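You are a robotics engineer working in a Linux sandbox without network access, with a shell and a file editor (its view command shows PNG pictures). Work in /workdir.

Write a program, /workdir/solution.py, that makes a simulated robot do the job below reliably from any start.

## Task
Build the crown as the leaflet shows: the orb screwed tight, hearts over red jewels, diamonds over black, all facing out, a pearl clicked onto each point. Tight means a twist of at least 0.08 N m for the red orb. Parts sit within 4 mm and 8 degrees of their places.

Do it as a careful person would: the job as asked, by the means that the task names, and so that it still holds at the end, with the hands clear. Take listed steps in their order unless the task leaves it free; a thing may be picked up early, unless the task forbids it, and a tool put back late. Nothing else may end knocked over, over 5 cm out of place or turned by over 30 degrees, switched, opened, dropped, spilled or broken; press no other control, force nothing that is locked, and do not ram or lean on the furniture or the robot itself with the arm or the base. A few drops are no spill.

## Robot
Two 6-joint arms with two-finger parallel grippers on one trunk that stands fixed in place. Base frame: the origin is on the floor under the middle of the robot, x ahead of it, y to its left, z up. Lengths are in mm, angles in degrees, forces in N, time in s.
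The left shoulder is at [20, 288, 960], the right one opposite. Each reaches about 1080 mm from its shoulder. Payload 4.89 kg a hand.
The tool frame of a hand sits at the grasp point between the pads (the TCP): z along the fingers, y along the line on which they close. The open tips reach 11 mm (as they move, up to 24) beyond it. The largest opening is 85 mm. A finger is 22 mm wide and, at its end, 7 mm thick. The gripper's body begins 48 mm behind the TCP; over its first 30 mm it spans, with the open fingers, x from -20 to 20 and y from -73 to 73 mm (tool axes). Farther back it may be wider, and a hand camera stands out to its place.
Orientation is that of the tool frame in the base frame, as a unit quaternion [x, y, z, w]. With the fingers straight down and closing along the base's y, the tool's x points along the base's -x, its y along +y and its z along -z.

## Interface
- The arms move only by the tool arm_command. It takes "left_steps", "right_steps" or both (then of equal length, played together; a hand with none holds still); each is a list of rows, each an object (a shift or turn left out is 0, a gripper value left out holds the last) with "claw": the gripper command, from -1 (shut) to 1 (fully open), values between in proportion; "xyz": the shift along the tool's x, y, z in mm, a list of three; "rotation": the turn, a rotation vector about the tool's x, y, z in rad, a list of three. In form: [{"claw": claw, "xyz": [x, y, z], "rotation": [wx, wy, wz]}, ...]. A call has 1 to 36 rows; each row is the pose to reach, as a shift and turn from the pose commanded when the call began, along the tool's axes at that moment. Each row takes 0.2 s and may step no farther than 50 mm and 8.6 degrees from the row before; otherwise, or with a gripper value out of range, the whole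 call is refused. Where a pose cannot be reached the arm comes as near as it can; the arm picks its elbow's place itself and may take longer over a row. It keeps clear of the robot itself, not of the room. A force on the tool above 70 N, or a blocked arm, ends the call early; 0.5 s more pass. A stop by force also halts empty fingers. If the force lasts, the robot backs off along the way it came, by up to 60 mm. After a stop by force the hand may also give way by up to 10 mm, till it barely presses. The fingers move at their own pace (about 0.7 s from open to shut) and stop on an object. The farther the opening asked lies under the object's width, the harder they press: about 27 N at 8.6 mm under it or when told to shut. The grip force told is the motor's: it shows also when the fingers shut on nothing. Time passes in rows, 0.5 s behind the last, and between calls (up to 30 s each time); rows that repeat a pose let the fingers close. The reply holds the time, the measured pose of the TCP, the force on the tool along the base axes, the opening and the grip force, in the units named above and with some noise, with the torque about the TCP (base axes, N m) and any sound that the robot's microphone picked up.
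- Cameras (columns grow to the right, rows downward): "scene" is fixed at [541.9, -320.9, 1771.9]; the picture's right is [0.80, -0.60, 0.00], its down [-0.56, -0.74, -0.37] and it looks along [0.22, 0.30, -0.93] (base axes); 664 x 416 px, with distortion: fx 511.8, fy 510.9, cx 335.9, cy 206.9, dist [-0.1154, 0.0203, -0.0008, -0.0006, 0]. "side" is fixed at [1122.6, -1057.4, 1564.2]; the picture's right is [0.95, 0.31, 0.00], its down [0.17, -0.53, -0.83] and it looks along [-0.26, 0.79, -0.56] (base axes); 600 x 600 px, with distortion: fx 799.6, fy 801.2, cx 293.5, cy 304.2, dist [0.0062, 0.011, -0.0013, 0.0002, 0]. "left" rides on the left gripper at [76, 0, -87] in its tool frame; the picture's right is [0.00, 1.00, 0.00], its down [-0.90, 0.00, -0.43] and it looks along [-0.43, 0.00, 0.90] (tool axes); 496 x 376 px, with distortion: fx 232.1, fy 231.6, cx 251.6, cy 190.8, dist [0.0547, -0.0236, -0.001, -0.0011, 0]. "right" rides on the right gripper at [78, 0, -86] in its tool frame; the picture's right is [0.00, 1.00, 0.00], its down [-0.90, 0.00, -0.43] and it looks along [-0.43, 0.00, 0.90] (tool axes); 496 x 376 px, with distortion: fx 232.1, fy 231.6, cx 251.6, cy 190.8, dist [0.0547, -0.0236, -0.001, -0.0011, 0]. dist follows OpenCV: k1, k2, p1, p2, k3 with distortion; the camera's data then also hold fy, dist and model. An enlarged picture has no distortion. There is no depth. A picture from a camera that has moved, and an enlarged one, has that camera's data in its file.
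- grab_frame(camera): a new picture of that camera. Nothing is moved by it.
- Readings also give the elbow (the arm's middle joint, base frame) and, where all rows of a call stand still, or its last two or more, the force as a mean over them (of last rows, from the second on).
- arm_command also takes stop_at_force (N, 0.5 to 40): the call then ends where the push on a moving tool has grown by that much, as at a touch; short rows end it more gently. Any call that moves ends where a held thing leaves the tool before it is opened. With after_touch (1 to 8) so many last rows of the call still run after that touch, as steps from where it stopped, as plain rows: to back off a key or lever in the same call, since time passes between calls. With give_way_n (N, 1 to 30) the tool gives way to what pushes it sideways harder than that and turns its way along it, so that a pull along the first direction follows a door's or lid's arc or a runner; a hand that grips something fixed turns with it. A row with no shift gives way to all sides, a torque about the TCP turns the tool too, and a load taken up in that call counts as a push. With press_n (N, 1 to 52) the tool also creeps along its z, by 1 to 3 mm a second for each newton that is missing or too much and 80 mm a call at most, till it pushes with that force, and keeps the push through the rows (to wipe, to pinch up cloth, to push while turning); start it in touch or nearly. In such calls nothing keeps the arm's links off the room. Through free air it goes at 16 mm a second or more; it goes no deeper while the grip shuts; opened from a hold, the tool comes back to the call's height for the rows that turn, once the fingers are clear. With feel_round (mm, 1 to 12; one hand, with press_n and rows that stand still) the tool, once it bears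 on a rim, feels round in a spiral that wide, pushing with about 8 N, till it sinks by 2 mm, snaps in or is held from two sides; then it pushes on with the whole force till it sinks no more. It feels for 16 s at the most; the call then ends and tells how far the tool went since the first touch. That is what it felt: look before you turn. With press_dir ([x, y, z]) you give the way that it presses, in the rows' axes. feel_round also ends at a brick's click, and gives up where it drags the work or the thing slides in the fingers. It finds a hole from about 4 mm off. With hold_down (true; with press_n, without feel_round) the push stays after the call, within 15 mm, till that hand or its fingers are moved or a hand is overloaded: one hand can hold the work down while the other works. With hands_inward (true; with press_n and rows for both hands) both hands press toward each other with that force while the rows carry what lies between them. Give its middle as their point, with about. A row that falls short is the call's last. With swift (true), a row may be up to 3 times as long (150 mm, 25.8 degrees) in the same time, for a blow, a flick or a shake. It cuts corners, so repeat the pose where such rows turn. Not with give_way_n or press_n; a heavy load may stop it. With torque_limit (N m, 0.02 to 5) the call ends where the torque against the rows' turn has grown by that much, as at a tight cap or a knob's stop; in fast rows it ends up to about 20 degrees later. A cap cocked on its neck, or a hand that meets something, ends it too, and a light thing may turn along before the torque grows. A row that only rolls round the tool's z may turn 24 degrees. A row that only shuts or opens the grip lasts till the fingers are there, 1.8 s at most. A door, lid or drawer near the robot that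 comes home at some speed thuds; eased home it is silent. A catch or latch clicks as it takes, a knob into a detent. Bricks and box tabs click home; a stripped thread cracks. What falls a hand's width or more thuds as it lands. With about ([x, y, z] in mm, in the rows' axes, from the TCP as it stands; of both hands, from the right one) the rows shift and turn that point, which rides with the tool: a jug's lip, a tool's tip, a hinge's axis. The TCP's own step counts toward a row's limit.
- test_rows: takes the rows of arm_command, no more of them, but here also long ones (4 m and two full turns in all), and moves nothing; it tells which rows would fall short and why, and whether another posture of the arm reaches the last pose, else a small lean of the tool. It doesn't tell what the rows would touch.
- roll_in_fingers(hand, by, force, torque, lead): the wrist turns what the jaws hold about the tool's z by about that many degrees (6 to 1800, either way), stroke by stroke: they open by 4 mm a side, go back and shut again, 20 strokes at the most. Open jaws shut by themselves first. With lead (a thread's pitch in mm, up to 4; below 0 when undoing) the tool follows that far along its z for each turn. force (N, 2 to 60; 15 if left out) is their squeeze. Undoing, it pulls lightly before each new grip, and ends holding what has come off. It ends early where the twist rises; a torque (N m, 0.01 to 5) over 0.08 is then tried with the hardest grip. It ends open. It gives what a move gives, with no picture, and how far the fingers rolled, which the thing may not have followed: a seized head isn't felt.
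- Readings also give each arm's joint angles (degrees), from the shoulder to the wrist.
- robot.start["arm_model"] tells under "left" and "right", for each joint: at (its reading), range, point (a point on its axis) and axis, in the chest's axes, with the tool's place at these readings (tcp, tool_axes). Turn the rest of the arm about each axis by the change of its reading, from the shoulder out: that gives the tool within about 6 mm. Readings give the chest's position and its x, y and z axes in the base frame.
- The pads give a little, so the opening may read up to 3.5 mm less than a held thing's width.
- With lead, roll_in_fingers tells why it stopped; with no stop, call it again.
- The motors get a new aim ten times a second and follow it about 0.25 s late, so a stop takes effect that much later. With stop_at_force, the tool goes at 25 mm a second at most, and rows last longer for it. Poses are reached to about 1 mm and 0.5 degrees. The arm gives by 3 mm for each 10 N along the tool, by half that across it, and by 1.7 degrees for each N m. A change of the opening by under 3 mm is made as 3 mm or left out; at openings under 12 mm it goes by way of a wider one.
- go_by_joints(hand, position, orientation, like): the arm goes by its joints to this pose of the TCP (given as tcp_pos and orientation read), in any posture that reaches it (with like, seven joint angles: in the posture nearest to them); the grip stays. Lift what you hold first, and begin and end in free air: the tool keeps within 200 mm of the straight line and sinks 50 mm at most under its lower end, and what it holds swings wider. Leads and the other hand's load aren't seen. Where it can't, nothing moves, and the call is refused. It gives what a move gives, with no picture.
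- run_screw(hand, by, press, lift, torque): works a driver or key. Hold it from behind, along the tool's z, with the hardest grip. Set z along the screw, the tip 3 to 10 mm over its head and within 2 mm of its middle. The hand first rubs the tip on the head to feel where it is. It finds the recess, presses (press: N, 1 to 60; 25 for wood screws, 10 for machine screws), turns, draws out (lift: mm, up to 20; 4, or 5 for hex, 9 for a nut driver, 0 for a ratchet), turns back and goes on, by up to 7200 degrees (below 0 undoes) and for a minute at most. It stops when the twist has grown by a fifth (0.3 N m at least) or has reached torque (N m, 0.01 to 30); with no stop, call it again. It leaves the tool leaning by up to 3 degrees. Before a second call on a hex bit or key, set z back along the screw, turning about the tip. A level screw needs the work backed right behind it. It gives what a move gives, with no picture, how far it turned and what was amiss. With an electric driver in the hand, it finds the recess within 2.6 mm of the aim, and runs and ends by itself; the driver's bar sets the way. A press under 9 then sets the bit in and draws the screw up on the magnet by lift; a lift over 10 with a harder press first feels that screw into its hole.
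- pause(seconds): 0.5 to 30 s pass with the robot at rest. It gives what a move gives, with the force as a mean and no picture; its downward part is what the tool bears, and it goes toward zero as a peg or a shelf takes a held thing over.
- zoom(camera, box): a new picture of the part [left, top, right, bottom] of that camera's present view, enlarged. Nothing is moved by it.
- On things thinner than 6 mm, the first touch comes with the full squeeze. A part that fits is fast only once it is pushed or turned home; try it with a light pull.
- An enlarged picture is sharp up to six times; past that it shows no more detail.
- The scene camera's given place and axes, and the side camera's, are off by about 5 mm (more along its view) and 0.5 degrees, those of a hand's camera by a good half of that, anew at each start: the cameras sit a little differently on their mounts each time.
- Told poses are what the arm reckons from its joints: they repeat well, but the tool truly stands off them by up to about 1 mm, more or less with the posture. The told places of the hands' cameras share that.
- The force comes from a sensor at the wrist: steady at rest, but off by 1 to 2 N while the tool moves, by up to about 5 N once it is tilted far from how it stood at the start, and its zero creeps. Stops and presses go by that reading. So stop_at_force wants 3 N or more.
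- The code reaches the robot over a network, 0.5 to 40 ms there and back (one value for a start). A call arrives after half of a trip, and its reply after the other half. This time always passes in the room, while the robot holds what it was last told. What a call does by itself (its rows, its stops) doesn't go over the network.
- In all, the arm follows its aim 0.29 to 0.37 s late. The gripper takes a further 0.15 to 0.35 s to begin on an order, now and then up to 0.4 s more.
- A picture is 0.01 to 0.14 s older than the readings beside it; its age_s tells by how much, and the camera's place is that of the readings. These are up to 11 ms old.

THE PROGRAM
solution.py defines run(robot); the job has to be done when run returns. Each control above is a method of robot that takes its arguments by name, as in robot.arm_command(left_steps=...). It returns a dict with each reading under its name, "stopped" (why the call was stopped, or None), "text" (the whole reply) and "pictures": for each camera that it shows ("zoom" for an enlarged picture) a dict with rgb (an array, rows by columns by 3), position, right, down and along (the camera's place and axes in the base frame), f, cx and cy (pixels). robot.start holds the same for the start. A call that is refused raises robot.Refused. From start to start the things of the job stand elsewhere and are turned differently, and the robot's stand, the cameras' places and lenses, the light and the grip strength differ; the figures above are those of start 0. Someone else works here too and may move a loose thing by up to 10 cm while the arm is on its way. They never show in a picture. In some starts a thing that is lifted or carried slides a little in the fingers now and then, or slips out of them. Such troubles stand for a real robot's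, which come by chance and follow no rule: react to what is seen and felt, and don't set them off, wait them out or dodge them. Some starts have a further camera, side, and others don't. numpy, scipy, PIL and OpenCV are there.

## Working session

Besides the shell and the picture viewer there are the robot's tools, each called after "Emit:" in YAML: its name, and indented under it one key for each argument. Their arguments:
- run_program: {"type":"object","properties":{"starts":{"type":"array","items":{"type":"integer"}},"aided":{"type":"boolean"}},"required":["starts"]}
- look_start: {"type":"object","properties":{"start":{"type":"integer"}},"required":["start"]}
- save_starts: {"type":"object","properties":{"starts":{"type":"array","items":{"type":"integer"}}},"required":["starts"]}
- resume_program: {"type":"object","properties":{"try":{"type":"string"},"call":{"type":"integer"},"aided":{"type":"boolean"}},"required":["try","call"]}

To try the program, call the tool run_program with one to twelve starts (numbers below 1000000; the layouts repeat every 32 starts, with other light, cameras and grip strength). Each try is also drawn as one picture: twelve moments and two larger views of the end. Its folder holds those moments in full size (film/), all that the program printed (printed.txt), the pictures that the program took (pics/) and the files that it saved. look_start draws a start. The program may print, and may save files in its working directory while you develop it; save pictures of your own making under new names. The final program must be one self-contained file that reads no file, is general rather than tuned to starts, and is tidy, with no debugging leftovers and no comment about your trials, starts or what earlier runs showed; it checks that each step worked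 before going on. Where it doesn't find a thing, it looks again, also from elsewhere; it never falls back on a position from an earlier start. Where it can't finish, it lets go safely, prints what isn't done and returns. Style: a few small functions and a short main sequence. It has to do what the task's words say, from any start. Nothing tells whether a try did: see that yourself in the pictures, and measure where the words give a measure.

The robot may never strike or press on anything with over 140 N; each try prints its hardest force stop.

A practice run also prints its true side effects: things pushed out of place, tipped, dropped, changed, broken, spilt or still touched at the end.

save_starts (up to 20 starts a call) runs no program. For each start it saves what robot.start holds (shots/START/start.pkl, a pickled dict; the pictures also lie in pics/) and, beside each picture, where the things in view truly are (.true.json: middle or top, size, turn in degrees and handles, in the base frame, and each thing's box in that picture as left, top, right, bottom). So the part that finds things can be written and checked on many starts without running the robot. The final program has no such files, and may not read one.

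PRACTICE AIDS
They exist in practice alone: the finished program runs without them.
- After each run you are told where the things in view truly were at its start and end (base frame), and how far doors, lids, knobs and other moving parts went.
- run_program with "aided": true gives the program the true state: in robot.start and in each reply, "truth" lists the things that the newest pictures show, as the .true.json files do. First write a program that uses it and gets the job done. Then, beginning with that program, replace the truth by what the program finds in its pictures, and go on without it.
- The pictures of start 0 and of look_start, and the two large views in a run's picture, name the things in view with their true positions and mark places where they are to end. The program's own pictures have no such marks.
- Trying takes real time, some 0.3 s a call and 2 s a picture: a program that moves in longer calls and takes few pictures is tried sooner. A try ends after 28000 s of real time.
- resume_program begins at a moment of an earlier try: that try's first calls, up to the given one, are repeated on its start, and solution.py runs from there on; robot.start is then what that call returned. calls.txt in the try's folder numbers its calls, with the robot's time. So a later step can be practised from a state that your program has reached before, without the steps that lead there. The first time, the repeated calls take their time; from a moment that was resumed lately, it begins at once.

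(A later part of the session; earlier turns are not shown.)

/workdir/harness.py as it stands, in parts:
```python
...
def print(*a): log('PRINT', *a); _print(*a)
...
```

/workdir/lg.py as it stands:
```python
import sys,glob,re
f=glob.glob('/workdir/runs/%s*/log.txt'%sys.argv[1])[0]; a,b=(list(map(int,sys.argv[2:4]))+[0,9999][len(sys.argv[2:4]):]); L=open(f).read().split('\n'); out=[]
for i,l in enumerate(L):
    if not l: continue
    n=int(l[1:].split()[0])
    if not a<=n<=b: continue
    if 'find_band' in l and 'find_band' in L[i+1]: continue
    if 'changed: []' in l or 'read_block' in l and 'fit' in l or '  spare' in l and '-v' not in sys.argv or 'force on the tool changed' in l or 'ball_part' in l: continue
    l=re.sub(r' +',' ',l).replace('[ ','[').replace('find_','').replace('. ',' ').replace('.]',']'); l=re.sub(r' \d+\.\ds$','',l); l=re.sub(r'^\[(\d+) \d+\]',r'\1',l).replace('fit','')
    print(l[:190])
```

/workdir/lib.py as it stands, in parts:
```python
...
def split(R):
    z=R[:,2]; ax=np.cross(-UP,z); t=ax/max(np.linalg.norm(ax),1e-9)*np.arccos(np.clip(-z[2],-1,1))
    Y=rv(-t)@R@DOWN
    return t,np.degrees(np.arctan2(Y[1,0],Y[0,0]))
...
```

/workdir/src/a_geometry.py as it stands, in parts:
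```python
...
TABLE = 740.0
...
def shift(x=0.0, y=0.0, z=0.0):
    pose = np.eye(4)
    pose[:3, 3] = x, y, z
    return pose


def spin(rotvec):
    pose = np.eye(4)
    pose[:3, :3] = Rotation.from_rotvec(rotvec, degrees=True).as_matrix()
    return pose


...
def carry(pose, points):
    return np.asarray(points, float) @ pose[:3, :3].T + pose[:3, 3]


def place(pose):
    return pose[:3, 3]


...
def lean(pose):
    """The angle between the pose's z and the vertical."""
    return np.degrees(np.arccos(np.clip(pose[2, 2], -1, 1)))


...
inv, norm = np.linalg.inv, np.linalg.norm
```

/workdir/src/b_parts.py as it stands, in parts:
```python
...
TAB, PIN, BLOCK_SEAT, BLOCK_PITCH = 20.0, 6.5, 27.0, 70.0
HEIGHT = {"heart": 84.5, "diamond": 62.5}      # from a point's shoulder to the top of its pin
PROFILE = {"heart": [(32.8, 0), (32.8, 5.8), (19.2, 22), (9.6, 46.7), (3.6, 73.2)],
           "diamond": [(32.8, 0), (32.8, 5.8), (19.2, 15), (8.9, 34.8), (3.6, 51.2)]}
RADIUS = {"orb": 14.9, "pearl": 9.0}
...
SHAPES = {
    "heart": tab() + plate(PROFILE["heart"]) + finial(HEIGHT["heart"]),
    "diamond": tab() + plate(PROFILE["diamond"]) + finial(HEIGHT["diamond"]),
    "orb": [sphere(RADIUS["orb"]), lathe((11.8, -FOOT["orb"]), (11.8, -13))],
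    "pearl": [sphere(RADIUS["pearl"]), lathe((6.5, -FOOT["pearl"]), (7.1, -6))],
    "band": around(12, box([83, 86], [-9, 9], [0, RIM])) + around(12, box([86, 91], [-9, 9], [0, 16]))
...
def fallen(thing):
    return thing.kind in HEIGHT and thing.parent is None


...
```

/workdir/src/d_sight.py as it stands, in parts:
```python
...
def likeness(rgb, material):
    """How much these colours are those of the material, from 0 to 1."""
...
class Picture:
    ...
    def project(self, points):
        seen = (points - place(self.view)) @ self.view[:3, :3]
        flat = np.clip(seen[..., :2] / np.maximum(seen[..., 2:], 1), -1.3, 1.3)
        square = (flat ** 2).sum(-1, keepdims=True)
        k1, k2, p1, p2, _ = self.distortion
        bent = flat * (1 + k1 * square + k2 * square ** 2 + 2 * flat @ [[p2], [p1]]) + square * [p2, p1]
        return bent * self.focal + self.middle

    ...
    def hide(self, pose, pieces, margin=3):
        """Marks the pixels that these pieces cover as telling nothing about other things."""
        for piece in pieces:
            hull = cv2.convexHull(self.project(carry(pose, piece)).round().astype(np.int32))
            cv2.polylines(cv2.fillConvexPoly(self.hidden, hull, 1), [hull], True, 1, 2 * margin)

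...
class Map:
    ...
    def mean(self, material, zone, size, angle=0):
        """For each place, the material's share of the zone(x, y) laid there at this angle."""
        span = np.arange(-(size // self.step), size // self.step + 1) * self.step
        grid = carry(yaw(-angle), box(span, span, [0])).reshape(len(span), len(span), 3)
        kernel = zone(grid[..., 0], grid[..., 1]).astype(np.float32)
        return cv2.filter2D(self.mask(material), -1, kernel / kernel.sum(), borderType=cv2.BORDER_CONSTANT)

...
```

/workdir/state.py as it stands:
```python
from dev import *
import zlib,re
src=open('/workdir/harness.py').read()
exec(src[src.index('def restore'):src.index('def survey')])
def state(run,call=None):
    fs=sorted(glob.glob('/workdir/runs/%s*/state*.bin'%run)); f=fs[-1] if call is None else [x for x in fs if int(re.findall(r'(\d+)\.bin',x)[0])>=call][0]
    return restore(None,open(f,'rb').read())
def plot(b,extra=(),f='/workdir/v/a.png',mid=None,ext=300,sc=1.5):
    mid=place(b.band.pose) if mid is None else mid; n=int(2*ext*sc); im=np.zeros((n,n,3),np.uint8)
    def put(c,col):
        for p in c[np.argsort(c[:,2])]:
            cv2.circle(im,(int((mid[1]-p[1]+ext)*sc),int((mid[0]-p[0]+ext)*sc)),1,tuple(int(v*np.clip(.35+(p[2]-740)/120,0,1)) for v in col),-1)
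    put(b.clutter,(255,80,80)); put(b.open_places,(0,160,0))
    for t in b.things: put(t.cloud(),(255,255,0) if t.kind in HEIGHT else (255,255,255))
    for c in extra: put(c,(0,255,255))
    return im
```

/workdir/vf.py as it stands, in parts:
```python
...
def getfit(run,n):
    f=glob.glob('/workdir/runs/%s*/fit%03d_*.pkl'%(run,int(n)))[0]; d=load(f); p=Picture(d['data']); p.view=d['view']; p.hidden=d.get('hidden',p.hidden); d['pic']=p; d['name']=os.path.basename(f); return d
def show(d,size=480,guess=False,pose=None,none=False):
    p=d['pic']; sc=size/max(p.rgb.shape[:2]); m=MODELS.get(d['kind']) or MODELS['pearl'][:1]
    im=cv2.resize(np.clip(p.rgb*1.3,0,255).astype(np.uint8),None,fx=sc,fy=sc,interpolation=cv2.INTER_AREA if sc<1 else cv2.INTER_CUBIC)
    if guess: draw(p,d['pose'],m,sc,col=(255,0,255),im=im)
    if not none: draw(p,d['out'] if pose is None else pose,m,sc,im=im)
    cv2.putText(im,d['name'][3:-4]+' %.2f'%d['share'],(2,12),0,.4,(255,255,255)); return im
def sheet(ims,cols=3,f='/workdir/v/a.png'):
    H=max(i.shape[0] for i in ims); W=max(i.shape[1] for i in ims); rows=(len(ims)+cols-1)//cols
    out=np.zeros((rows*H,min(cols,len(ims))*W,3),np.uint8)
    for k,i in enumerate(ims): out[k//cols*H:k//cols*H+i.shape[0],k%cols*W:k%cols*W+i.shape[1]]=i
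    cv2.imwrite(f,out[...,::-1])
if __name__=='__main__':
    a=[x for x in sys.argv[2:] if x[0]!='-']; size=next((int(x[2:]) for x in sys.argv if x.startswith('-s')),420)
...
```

```bash
cd /workdir; python3 lg.py 030_start181 0 100 | cut -c1-200; for s in 176 180; do python3 lg.py 030_start$s | grep -B6 -A3 "PRINT Trou"| cut -c1-170; done
```

```text
0 == survey; left: o s h h h d d d p p p p p p
4 001_calibrate_pads q 0.93 d [0.1 1 1.3] [0.1 -0.1 -0.2]
5 002_calibrate_pads q 0.90 d [0.5 -0.8 1.2] [0.2 0.1 -0.1]
8 004_band_band q 0.73 d [0 -0 -0.1] [-0 0 0.3] err [0.2 0.1 0.7] dyaw -59.7 lean 0.1/0
11 005__band q 0.44 d [-3.5 -0.7 0 ] [-0 -0 -0] err [-2.2 -2.6 0.7] dyaw 0.3 lean 0.1/0
15 006_inspect_block_block q 0.56 d [-0.1 2.1 -0.1] [-0 -0 -0.2] err [-0.1 -1.1 0.4] dyaw -0.2 lean 0.0/0
15 read_block 
15 -> [('heart', 176), ('diamond', 176), ('diamond', 176)]
20 007_inspect_block_block q 0.55 d [1.2 -0.2 -0.1] [0 0 -0.4] err [0.2 -1.1 0.4] dyaw 0.6 lean 0.0/0
20 read_block 
20 -> [('heart', -176), ('diamond', -176), ('heart', -176)]
20 take 0.17 right orb at [846 -248 754.9] tilt 15 roll -3 -> [808.2 64.2 827.5] tilt 15 roll 13
25 008_ball_orb q 0.82 err [-1.4 -0 1 ] dyaw 0.0 lean 82.8/83
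25 -> (False, 48.3)
25 turn_crown 
25 rearrange 
25 take -0.29 right orb at [848.7 -250.1 755.5] tilt 30 roll 146 -> [670 -10 763.8] tilt 53 roll -6
28 009_ball_orb q 0.82 err [-0.7 0 1.2] dyaw 0.0 lean 82.3/83
30 touch False off [-0.1 -0.2 0.7] F [0.2 0.3 0.6] Tz -0.02 w 48.3
32 -> (True, 29.4)
32 lay_down 
33 ! ['heard: thud', 'stopped in row 9 (right hand): the held thing left the tool; the commanded pose is now the measured one']
33 PRINT Trouble: the right hand was stopped: stopped in row 9 (right hand): the held thing left the tool; the commanded pose is now the measured one
35 == survey; left: o s h h h d d d p p p p p p
38 changed: [('red orb', [768, -102, 765], 3, 0)]
41 010_inspect_block_block q 0.56 d [0.1 -0.1 -0.1] [-0 -0 0.1] err [-0.2 -1 0.4] dyaw -0.2 lean 0.0/0
41 read_block 
41 -> [('heart', 176), ('diamond', 176), ('diamond', 176)]
46 011_inspect_block_block q 0.55 d [-0.4 -0.2 -0.1] [0 0 -0.1] err [-0.2 -1.4 0.4] dyaw 0.5 lean 0.0/0
46 read_block 
46 -> [('heart', -177), ('diamond', -177), ('heart', -177)]
46 spot_stray orb
46 -> [(array([767.9, -104 , 759 ]), 0), (array([770., -106., 744]), 0), (array([765.8, -101.9, 774 ]), 0), (array([763.7, -99.9, 789 ]), 0)]
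51 012_ball_orb q 0.13 err [-0.1 -2 -10.4] dyaw 0.0 lean 0.0/0
54 013_ball_orb q 0.13 err [-0.1 -2 -10.4] dyaw 0.0 lean 0.0/0
57 014_ball_orb q 0.12 err [-0.1 -2 -10.4] dyaw 0.0 lean 0.0/0
75 PRINT Trouble: no orb is to be seen
77 == survey; left: o s h h h d d d p p p p p p
83 016_band_band q 0.73 d [0 0 -0] [-0 0 0] err [0.2 0.2 0.6] dyaw 0.4 lean 0.1/0
88 017_inspect_block_block q 0.57 d [2.7 2.9 -0.1] [-0 -0 -0.2] err [-0.1 -0.7 0.4] dyaw -0.2 lean 0.0/0
88 read_block 
88 -> [('heart', 176), ('diamond', 176), ('diamond', 176)]
93 018_inspect_block_block q 0.55 d [0.2 0.1 -0.1] [0 0 0.1] err [-0 -1.3 0.4] dyaw 0.5 lean 0.0/0
93 read_block 
93 -> [('heart', -176), ('diamond', -176), ('heart', -176)]
93 spot_stray orb
93 -> [(array([767.9, -104 , 759 ]), 0), (array([770., -106., 744]), 0), (array([765.8, -101.9, 774 ]), 0), (array([763.7, -99.9, 789 ]), 0)]
98 019_ball_orb q 0.13 err [-0.1 -2 -10.4] dyaw 0.0 lean 0.0/0
325 step False off [1 -0.1 9.9] F [-0.5 0.4 17 ] Tz -0.02 w 17.1
328 -> True
328 == survey; left: p
331 changed: [('amond point', [847, -16, 807], -175, 0), ('pearl', [847, -16, 852], 82, 0), ('pearl', [924, -124, 852], 43, 0)]
331 take 0.01 left pearl at [928 276 751] tilt 30 roll 1 -> [920.2 -47.4 875.9] tilt 30 roll -4
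334 055_ball_pearl q 0.01 err [52 29 0] dyaw 0.0 lean 0.0/0
334 PRINT Trouble: the pearl is not where it was expected
336 == survey; left: p
339 changed: [('pearl', [876, 247, 750], 88, 0)]
339 take 0.05 left pearl at [876 252 751] tilt 30 roll 2 -> [920.2 -47.4 875.9] tilt 30 roll -4
400 064_ball_pearl q 0.90 err [0.8 0.4 -0 ] dyaw 0.0 lean 0.0/0
402 touch False off [-0.5 0.3 0.2] F [-0.4 0.1 -0.2] Tz 0.02 w 32.0
404 -> (True, 17.6)
404 put_on pearl [916.7 -56.8 853.3]
406 065_held_ball_pearl q 0.72 d [-0.2 0.5 0 ] [-0 0 0] err [0.5 1.1 0.5] dyaw 0.0 lean 0.1/0 
407 066_pin_diamond q 0.18 d [-4.3 -0.7 -0 ] [0.6 0.9 1.2] err [-4.1 11.2 0.2] dyaw 1.1 lean 1.0/0
407 PRINT Trouble: the diamond is not where it was expected
409 == survey; left: p
412 changed: [('pearl', [380, -502, 1079], -58, 15)]
415 068_band_band q 0.61 d [-0 0 0.1] [0 0 -0] err [-0 -0.4 0.6] dyaw -0.4 lean 0.1/0
```

```bash
cd /workdir; cat > t_v.py <<'E'
from vf import *
L=[('030_start181',12),('030_start181',13),('030_start181',14),('030_start180',66)]
sheet([show(getfit(r,n),330) for r,n in L],4)
E
python3 t_v.py;  python3 lg.py 030_start180 380 425| cut -c1-170
```

```text
380 step False off [1 0.6 7.7] F [0.8 1.4 14.8] Tz -0.1 w 17.6
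382 put_aside 
382 lay_down 
385 touch True off [0 -0.5 1.3] F [-0.3 0.2 0.3] Tz 0.0 w 17.6
387 -> False
387 turn_crown 
387 rearrange 
387 take 0.02 right pearl at [712 9.5 752.2] tilt 30 roll 155 -> [710 10 751] tilt 15 roll -3
393 063_ball_pearl q 0.94 err [0.2 0.9 -0.1] dyaw 0.0 lean 0.0/0
393 -> (False, 32.0)
393 == survey; left: p
397 changed: [('pearl', [722, 9, 750], -37, 0)]
397 take 0.19 right pearl at [722 10 751] tilt 15 roll -3 -> [916.7 -56.8 853.3] tilt 15 roll 13
400 064_ball_pearl q 0.90 err [0.8 0.4 -0 ] dyaw 0.0 lean 0.0/0
402 touch False off [-0.5 0.3 0.2] F [-0.4 0.1 -0.2] Tz 0.02 w 32.0
404 -> (True, 17.6)
404 put_on pearl [916.7 -56.8 853.3]
406 065_held_ball_pearl q 0.72 d [-0.2 0.5 0 ] [-0 0 0] err [0.5 1.1 0.5] dyaw 0.0 lean 0.1/0 
407 066_pin_diamond q 0.18 d [-4.3 -0.7 -0 ] [0.6 0.9 1.2] err [-4.1 11.2 0.2] dyaw 1.1 lean 1.0/0
407 PRINT Trouble: the diamond is not where it was expected
409 == survey; left: p
412 changed: [('pearl', [380, -502, 1079], -58, 15)]
415 068_band_band q 0.61 d [-0 0 0.1] [0 0 -0] err [-0 -0.4 0.6] dyaw -0.4 lean 0.1/0
415 put_on pearl [915.6 -66.7 853.3]
420 069_held_ball_pearl q 0.75 d [0 0 0] [0 -0 0] err [1.2 0.2 -0.2] dyaw 0.0 lean 0.1/0 
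421 070_pin_diamond q 0.64 d [1.2 0.4 0.2] [0.5 1.1 5.5] err [0.1 0.9 0.5] dyaw 5.5 lean 1.2/0
423 touch False off [0.5 0.4 1.7] F [-1.4 0.4 2.3] Tz -0.01 w 17.6
424 step False off [0.1 0.2 3.5] F [-1.7 0.1 5.5] Tz 0.03 w 17.6
425 step False off [0.1 0.4 5.1] F [-2 0 7.4] Tz 0.01 w 17.6
```

View /workdir/v/a.png

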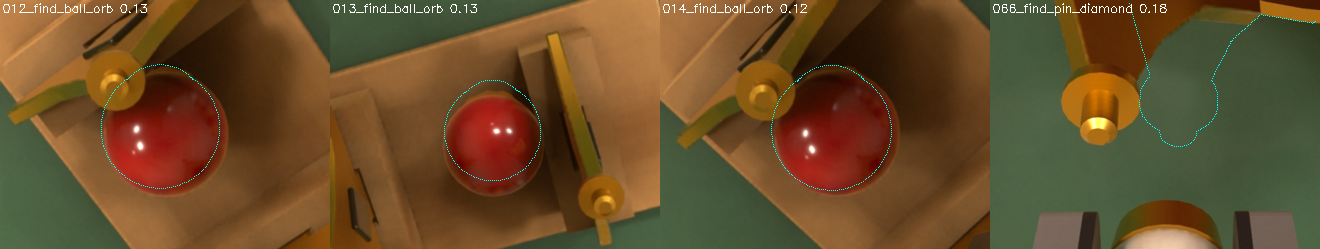

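```bash
cd /workdir; python3 lg.py 030_start180 355 382| cut -c1-170; grep -c "put_aside" runs/030*/log.txt; grep -h "FEEL" runs/030*/log.txt | wc -l; grep -h "fit.*find_pin" runs/030*/log.txt | sed 's/.*q /q /' | sort | head -12; grep -h "fit.*find_held_point" runs/030*/log.txt | sed 's/.*q /q /' | sort | head -5
```

```text
355 step False off [0 -0.5 5.4] F [-0.3 -1.3 8.6] Tz 0.1 w 17.6
356 step False off [0.1 -0.9 7.4] F [-0.3 -0.5 11.4] Tz 0.04 w 17.6
357 ! ['heard: snap']
357 step False off [-0.3 0 16.4] F [-4 1.4 25.4] Tz 0.05 w 17.6
360 -> True
360 == survey; left: p
363 changed: [('crown band', [841, -49, 776], 17, 0), ('heart point', [767, -31, 818], -103, 0), ('amond point', [916, -67, 807], 77, 0), ('heart point', [863, -123, 818]
363 turn_crown 
363 take -0.87 left pearl at [996 10 751] tilt 45 roll 138 -> [919.1 -62.4 853.3] tilt 45 roll 128
366 060_ball_pearl q 0.85 err [0.1 -0.5 -0 ] dyaw 0.0 lean 0.0/0
368 touch False off [-0.9 -0.1 0.5] F [0.3 -0.4 0.7] Tz -0.03 w 32.4
370 -> (True, 17.6)
370 put_on pearl [919.1 -62.4 853.3]
372 061_held_ball_pearl q 0.49 d [-0.8 -0.5 0 ] [0 -0 0] err [-0.1 0.3 -0.1] dyaw 0.0 lean 0.0/4 
373 062_pin_diamond q 0.72 d [-3.5 4.8 0.1] [0.5 -1.1 -0.6] err [1.4 10.4 0.3] dyaw -0.7 lean 1.2/0
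375 touch False off [0.3 -0.3 -0.1] F [0.6 0.6 3.1] Tz -0.08 w 17.6
376 step False off [0.1 0.5 1.5] F [0.6 2.1 6.1] Tz -0.1 w 17.6
377 step False off [0.2 1.1 2.4] F [0.7 1.2 7.4] Tz -0.13 w 17.6
378 step False off [0.6 0.4 4.2] F [1.3 1 9.2] Tz -0.16 w 17.6
379 step False off [1.2 0.5 5.9] F [0.2 1.3 11.7] Tz -0.07 w 17.6
380 step False off [1 0.6 7.7] F [0.8 1.4 14.8] Tz -0.1 w 17.6
382 put_aside 
382 lay_down 
runs/030_start161/log.txt:0
runs/030_start162/log.txt:0
runs/030_start164/log.txt:0
runs/030_start167/log.txt:0
runs/030_start171/log.txt:0
runs/030_start172/log.txt:0
runs/030_start173/log.txt:0
runs/030_start176/log.txt:0
runs/030_start177/log.txt:0
runs/030_start180/log.txt:1
runs/030_start181/log.txt:0
runs/030_start190/log.txt:0
0
q 0.18 d [-4.3 -0.7 -0. ] [0.6 0.9 1.2] err [-4.1 11.2  0.2] dyaw 1.1 lean 1.0/0 1.1s
q 0.39 d [3.  4.7 0.1] [-0.7 -0.6 -1. ] err [-0.2 -0.2  0.4] dyaw 0.2 lean 0.9/0 0.8s
q 0.39 d [3.4 0.9 0.1] [-0.1 -0.1  1.3] err [-0.1  0.4  0.4] dyaw 0.7 lean 0.1/0 0.8s
q 0.45 d [5.1 0.3 0.2] [-0.  -0.2 -0.2] err [0.7 0.7 0.5] dyaw -0.3 lean 0.2/0 1.0s
q 0.46 d [-1.9 -3.3  0.3] [-0.1 -0.2  0.3] err [-0.8  0.6  0.5] dyaw -0.9 lean 0.2/0 0.9s
q 0.47 d [ 3.5 -0.7  0.1] [-0.3 -0.1  0.1] err [ 0.3 -0.1  0.4] dyaw -0.1 lean 0.3/0 1.0s
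q 0.47 d [-1.7  4.8  0.2] [ 0.3  0.1 -0.5] err [ 0.7 -0.7  0.5] dyaw 0.1 lean 0.4/0 0.9s
q 0.48 d [ 1.9 -3.9 -0.1] [ 0.2  1.5 -4.6] err [ 1.  -0.9  0.2] dyaw -4.0 lean 1.5/0 0.8s
q 0.49 d [ 2.4 -1.9  0.1] [-0.2  0.   0. ] err [-0.4 -0.1  0.4] dyaw -0.4 lean 0.2/0 1.0s
q 0.52 d [ 2.4  0.4 -0.1] [-0.2  1.6  4.1] err [0.1 2.7 0.2] dyaw 4.0 lean 1.6/0 0.8s
q 0.52 d [-2.3  3.2  0.3] [-0.2  1.2 -0.3] err [2.4 0.4 0.5] dyaw -0.3 lean 1.2/0 0.9s
q 0.53 d [-1.7  4.7  0.1] [0.1 0.1 1.3] err [-0.9 -0.   0.3] dyaw 0.9 lean 0.2/0 1.0s
q 0.47 d [ -0.3   4.7 -34.2] [-5.7  0.3 -1.1] err [-0.7 -0.1  1.4] dyaw -0.3 lean 5.8/6 SLIDE
q 0.51 d [ 0.1 -0.  -0.1] [-0.  -0.1 -0.4] err [-0.7  0.4  1.1] dyaw -0.1 lean 0.4/0 
q 0.58 d [-0.1  0.1  0.2] [ 0.   0.  -0.2] err [ 0.8  1.3 -0.3] dyaw -1.0 lean 0.3/0 
q 0.58 d [-0.6 -0.7 -9. ] [-0.7  0.6 -1.1] err [ 0.5  1.3 -0.8] dyaw -0.7 lean 0.9/1 SLIDE
q 0.62 d [ 0.6  1.9 -1.1] [ 1.1 -0.3  0.9] err [ 0.  -1.  -0.1] dyaw 1.3 lean 1.2/1 
```

```bash
cd /workdir; python3 vf.py 030_start180 61 62 70 -g -s430; python3 - <<'E'
from vf import *
d=getfit('030_start180',62); print(place(d['pose']),place(d['out']),[ (t['name'],t['centre'],t['yaw']) for t in d['truth'] if 'diam' in t['name']])
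E
ls runs/030_start180/pics | sed -n '60,100p' | tr '\n' ' '; sed -n 370,378p runs/030_start180/calls.txt | cut -c1-200
```

```text
[919.03 -62.21 786.  ] [917.89 -56.53 786.08] [('short diamond point', [916.0, -67.0, 807.0], 77.0), ('short diamond point', [819.0, 24.0, 807.0], -163.0), ('short diamond point', [789.0, -105.0, 807.0], -43.0)]
170_scene.png 173_zoom.json 173_zoom.png 184_zoom.json 184_zoom.png 185_zoom.json 185_zoom.png 191_zoom.json 191_zoom.png 194_scene.json 194_scene.png 197_zoom.json 197_zoom.png 205_zoom.json 205_zoom.png 208_scene.json 208_scene.png 211_zoom.json 211_zoom.png 222_zoom.json 222_zoom.png 223_zoom.json 223_zoom.png 228_zoom.json 228_zoom.png 232_scene.json 232_scene.png 235_zoom.json 235_zoom.png 245_zoom.json 245_zoom.png 246_zoom.json 246_zoom.png 251_zoom.json 251_zoom.png 254_scene.json 254_scene.png 257_zoom.json 257_zoom.png 264_zoom.json 264_zoom.png 370 923.1 s arm_command
371 926.3 s arm_command
372 926.3 s zoom
373 926.9 s zoom
374 928.8 s arm_command
375 931.1 s arm_command
376 932.1 s arm_command
377 933.2 s arm_command
378 934.2 s arm_command
```

View /workdir/v/a.png

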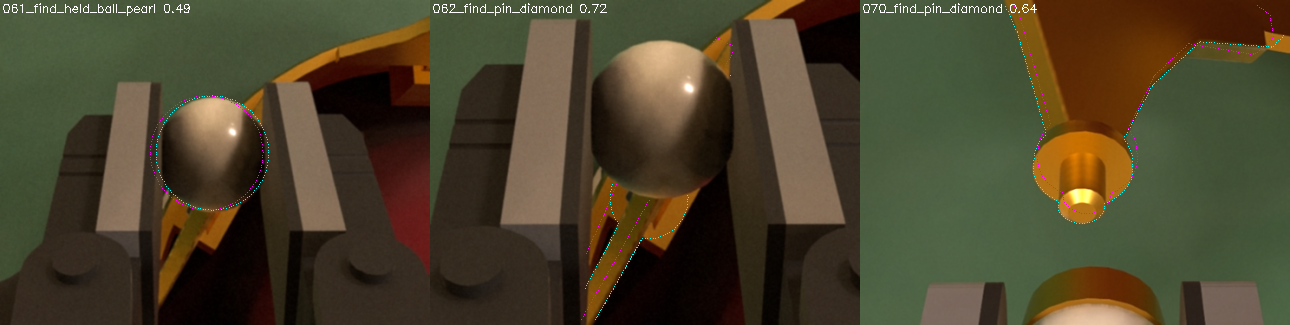

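```bash
cd /workdir; export OMP_NUM_THREADS=1; cp -r src src_030; cat > t_sil.py <<'E'
from vf import *
from state import state
import time
COLOUR = {"heart": "gold", "diamond": "gold", "orb": "red", "pearl": "pale"}

def part_mask(picture, kind, things, scale):
    """How much each pixel speaks for a stray part of this kind (for a ball: for its middle); scale is in pixels per mm."""
    for thing in things:
        if thing.kind == "band" or COLOUR.get(thing.kind) == COLOUR[kind]:
            picture.hide(thing.pose, SHAPES[thing.kind][:-1 if thing.kind == "band" and kind != "orb" else None], int(scale) + 1)
    mask = (likeness(picture.rgb, COLOUR[kind]) * (1 - 0.5 * picture.hidden)).astype(np.float32)
    if kind in RADIUS:
        size = RADIUS[kind] * scale
        span = np.hypot(*np.mgrid[-int(1.4 * size):int(1.4 * size) + 1, -int(1.4 * size):int(1.4 * size) + 1]) / size
        disc, ring = span < 1, (span > 1.1) & (span < 1.4)
        mask = cv2.filter2D(mask, -1, disc / disc.sum() - ring / ring.sum())
    return mask

def rim_marks(kind):
    if kind in RADIUS: return np.zeros((1, 3))
    levels = [(0, -TAB + 1), (7, -TAB + 1), (7, 1)] + [(w - 1, max(z, 1)) for w, z in PROFILE[kind]] + [(0, HEIGHT[kind] - 1)]
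    half = np.vstack([np.linspace((0, *a), (0, *b), 4, endpoint=False) for a, b in zip(levels, levels[1:])])
    return np.r_[half, half * [1, -1, 1]] - [0, 0, 20]

def match_colour(pictures, kind, spot, things):
    masks = [part_mask(picture, kind, things, picture.focal[0] / norm(spot - place(picture.view))) for picture in pictures]
    def score(points):
        return np.mean([cv2.remap(mask, picture.project(points).astype(np.float32), None, cv2.INTER_LINEAR)
                        for picture, mask in zip(pictures, masks)], axis=0)
    rng, marks = np.random.default_rng(0), rim_marks(kind)
    places = rng.uniform([*spot[:2] - 100, TABLE], [*spot[:2] + 100, TABLE + 90], (600, 600, 3))
    places = places.reshape(-1, 3)[np.argsort(-score(places).ravel())[:1500]]
    turns = Rotation.random(len(places), random_state=0)
    for size in np.geomspace(1, 0.02, 24):
        count = len(places)
        steps = size * rng.normal(size=(count, 12, 6)) * (np.arange(12) > 0)[:, None]
        places = (places[:, None] + 6 * steps[..., :3]).reshape(-1, 3)
        turns = Rotation.from_rotvec(0.4 * steps[..., 3:].reshape(-1, 3)) * turns[np.repeat(np.arange(count), 12)]
        points = places[:, None] + marks @ turns.as_matrix().transpose(0, 2, 1)
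        scores = (score(points) * (points[..., 2] > TABLE - 2)).mean(1)
        best = scores.reshape(count, 12).argmax(1) + 12 * np.arange(count)
        best = best[np.argsort(-scores[best])[:int(0.8 * count) + 4]]
        places, turns = places[best], turns[best]
    return shift(*places[0]) @ spin(turns[0].as_rotvec(degrees=True)) @ shift(z=-20 * (kind in HEIGHT)), scores.max()

if __name__=='__main__':
  ims=[]
  for run,call,ns in (('029_start129',171,(27,28,29)),('029_start129',224,(37,38,39)),('029_start145',290,(48,49,50)),('030_start181',77,(12,13,14))):
    ds=[getfit(run,n) for n in ns]; b=state(run,call if ns[0]!=27 and ns[0]!=48 else {27:140,48:272}[ns[0]]); kind=ds[0]['kind'].split()[-1]
    things=[t for t in b.things if t.parent not in b.hands and not fallen(t)]
    t0=time.time(); pose,q=match_colour([d['pic'] for d in ds],kind,place(ds[0]['pose']),things)
    mid=carry(pose,[0,0,{'heart':32.25,'diamond':21.25,'orb':0}[kind]]); T=min([t for t in ds[0]['truth'] if kind in t['name']],key=lambda t:norm(mid-t['centre']))
    print(run,q,mid-T['centre'],lean(pose),T['tilt'],time.time()-t0)
    ims+=[show(d,320,pose=pose) for d in ds]
  sheet(ims,4)
E
python3 t_sil.py
```

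```text
029_start129 0.6614053 [0.   1.37 0.57] 87.14321819648971 89 1.396745204925537
029_start129 0.6814685 [  3.3   -1.69 -17.88] 130.57090442542264 89 1.372410535812378
029_start145 0.95604396 [ 2.04 -0.73 -3.63] 16.502854260413844 16 1.4193296432495117
030_start181 0.7180894 [ 0.25 -0.5   3.06] 45.143267907778444 0 0.2703208923339844
```

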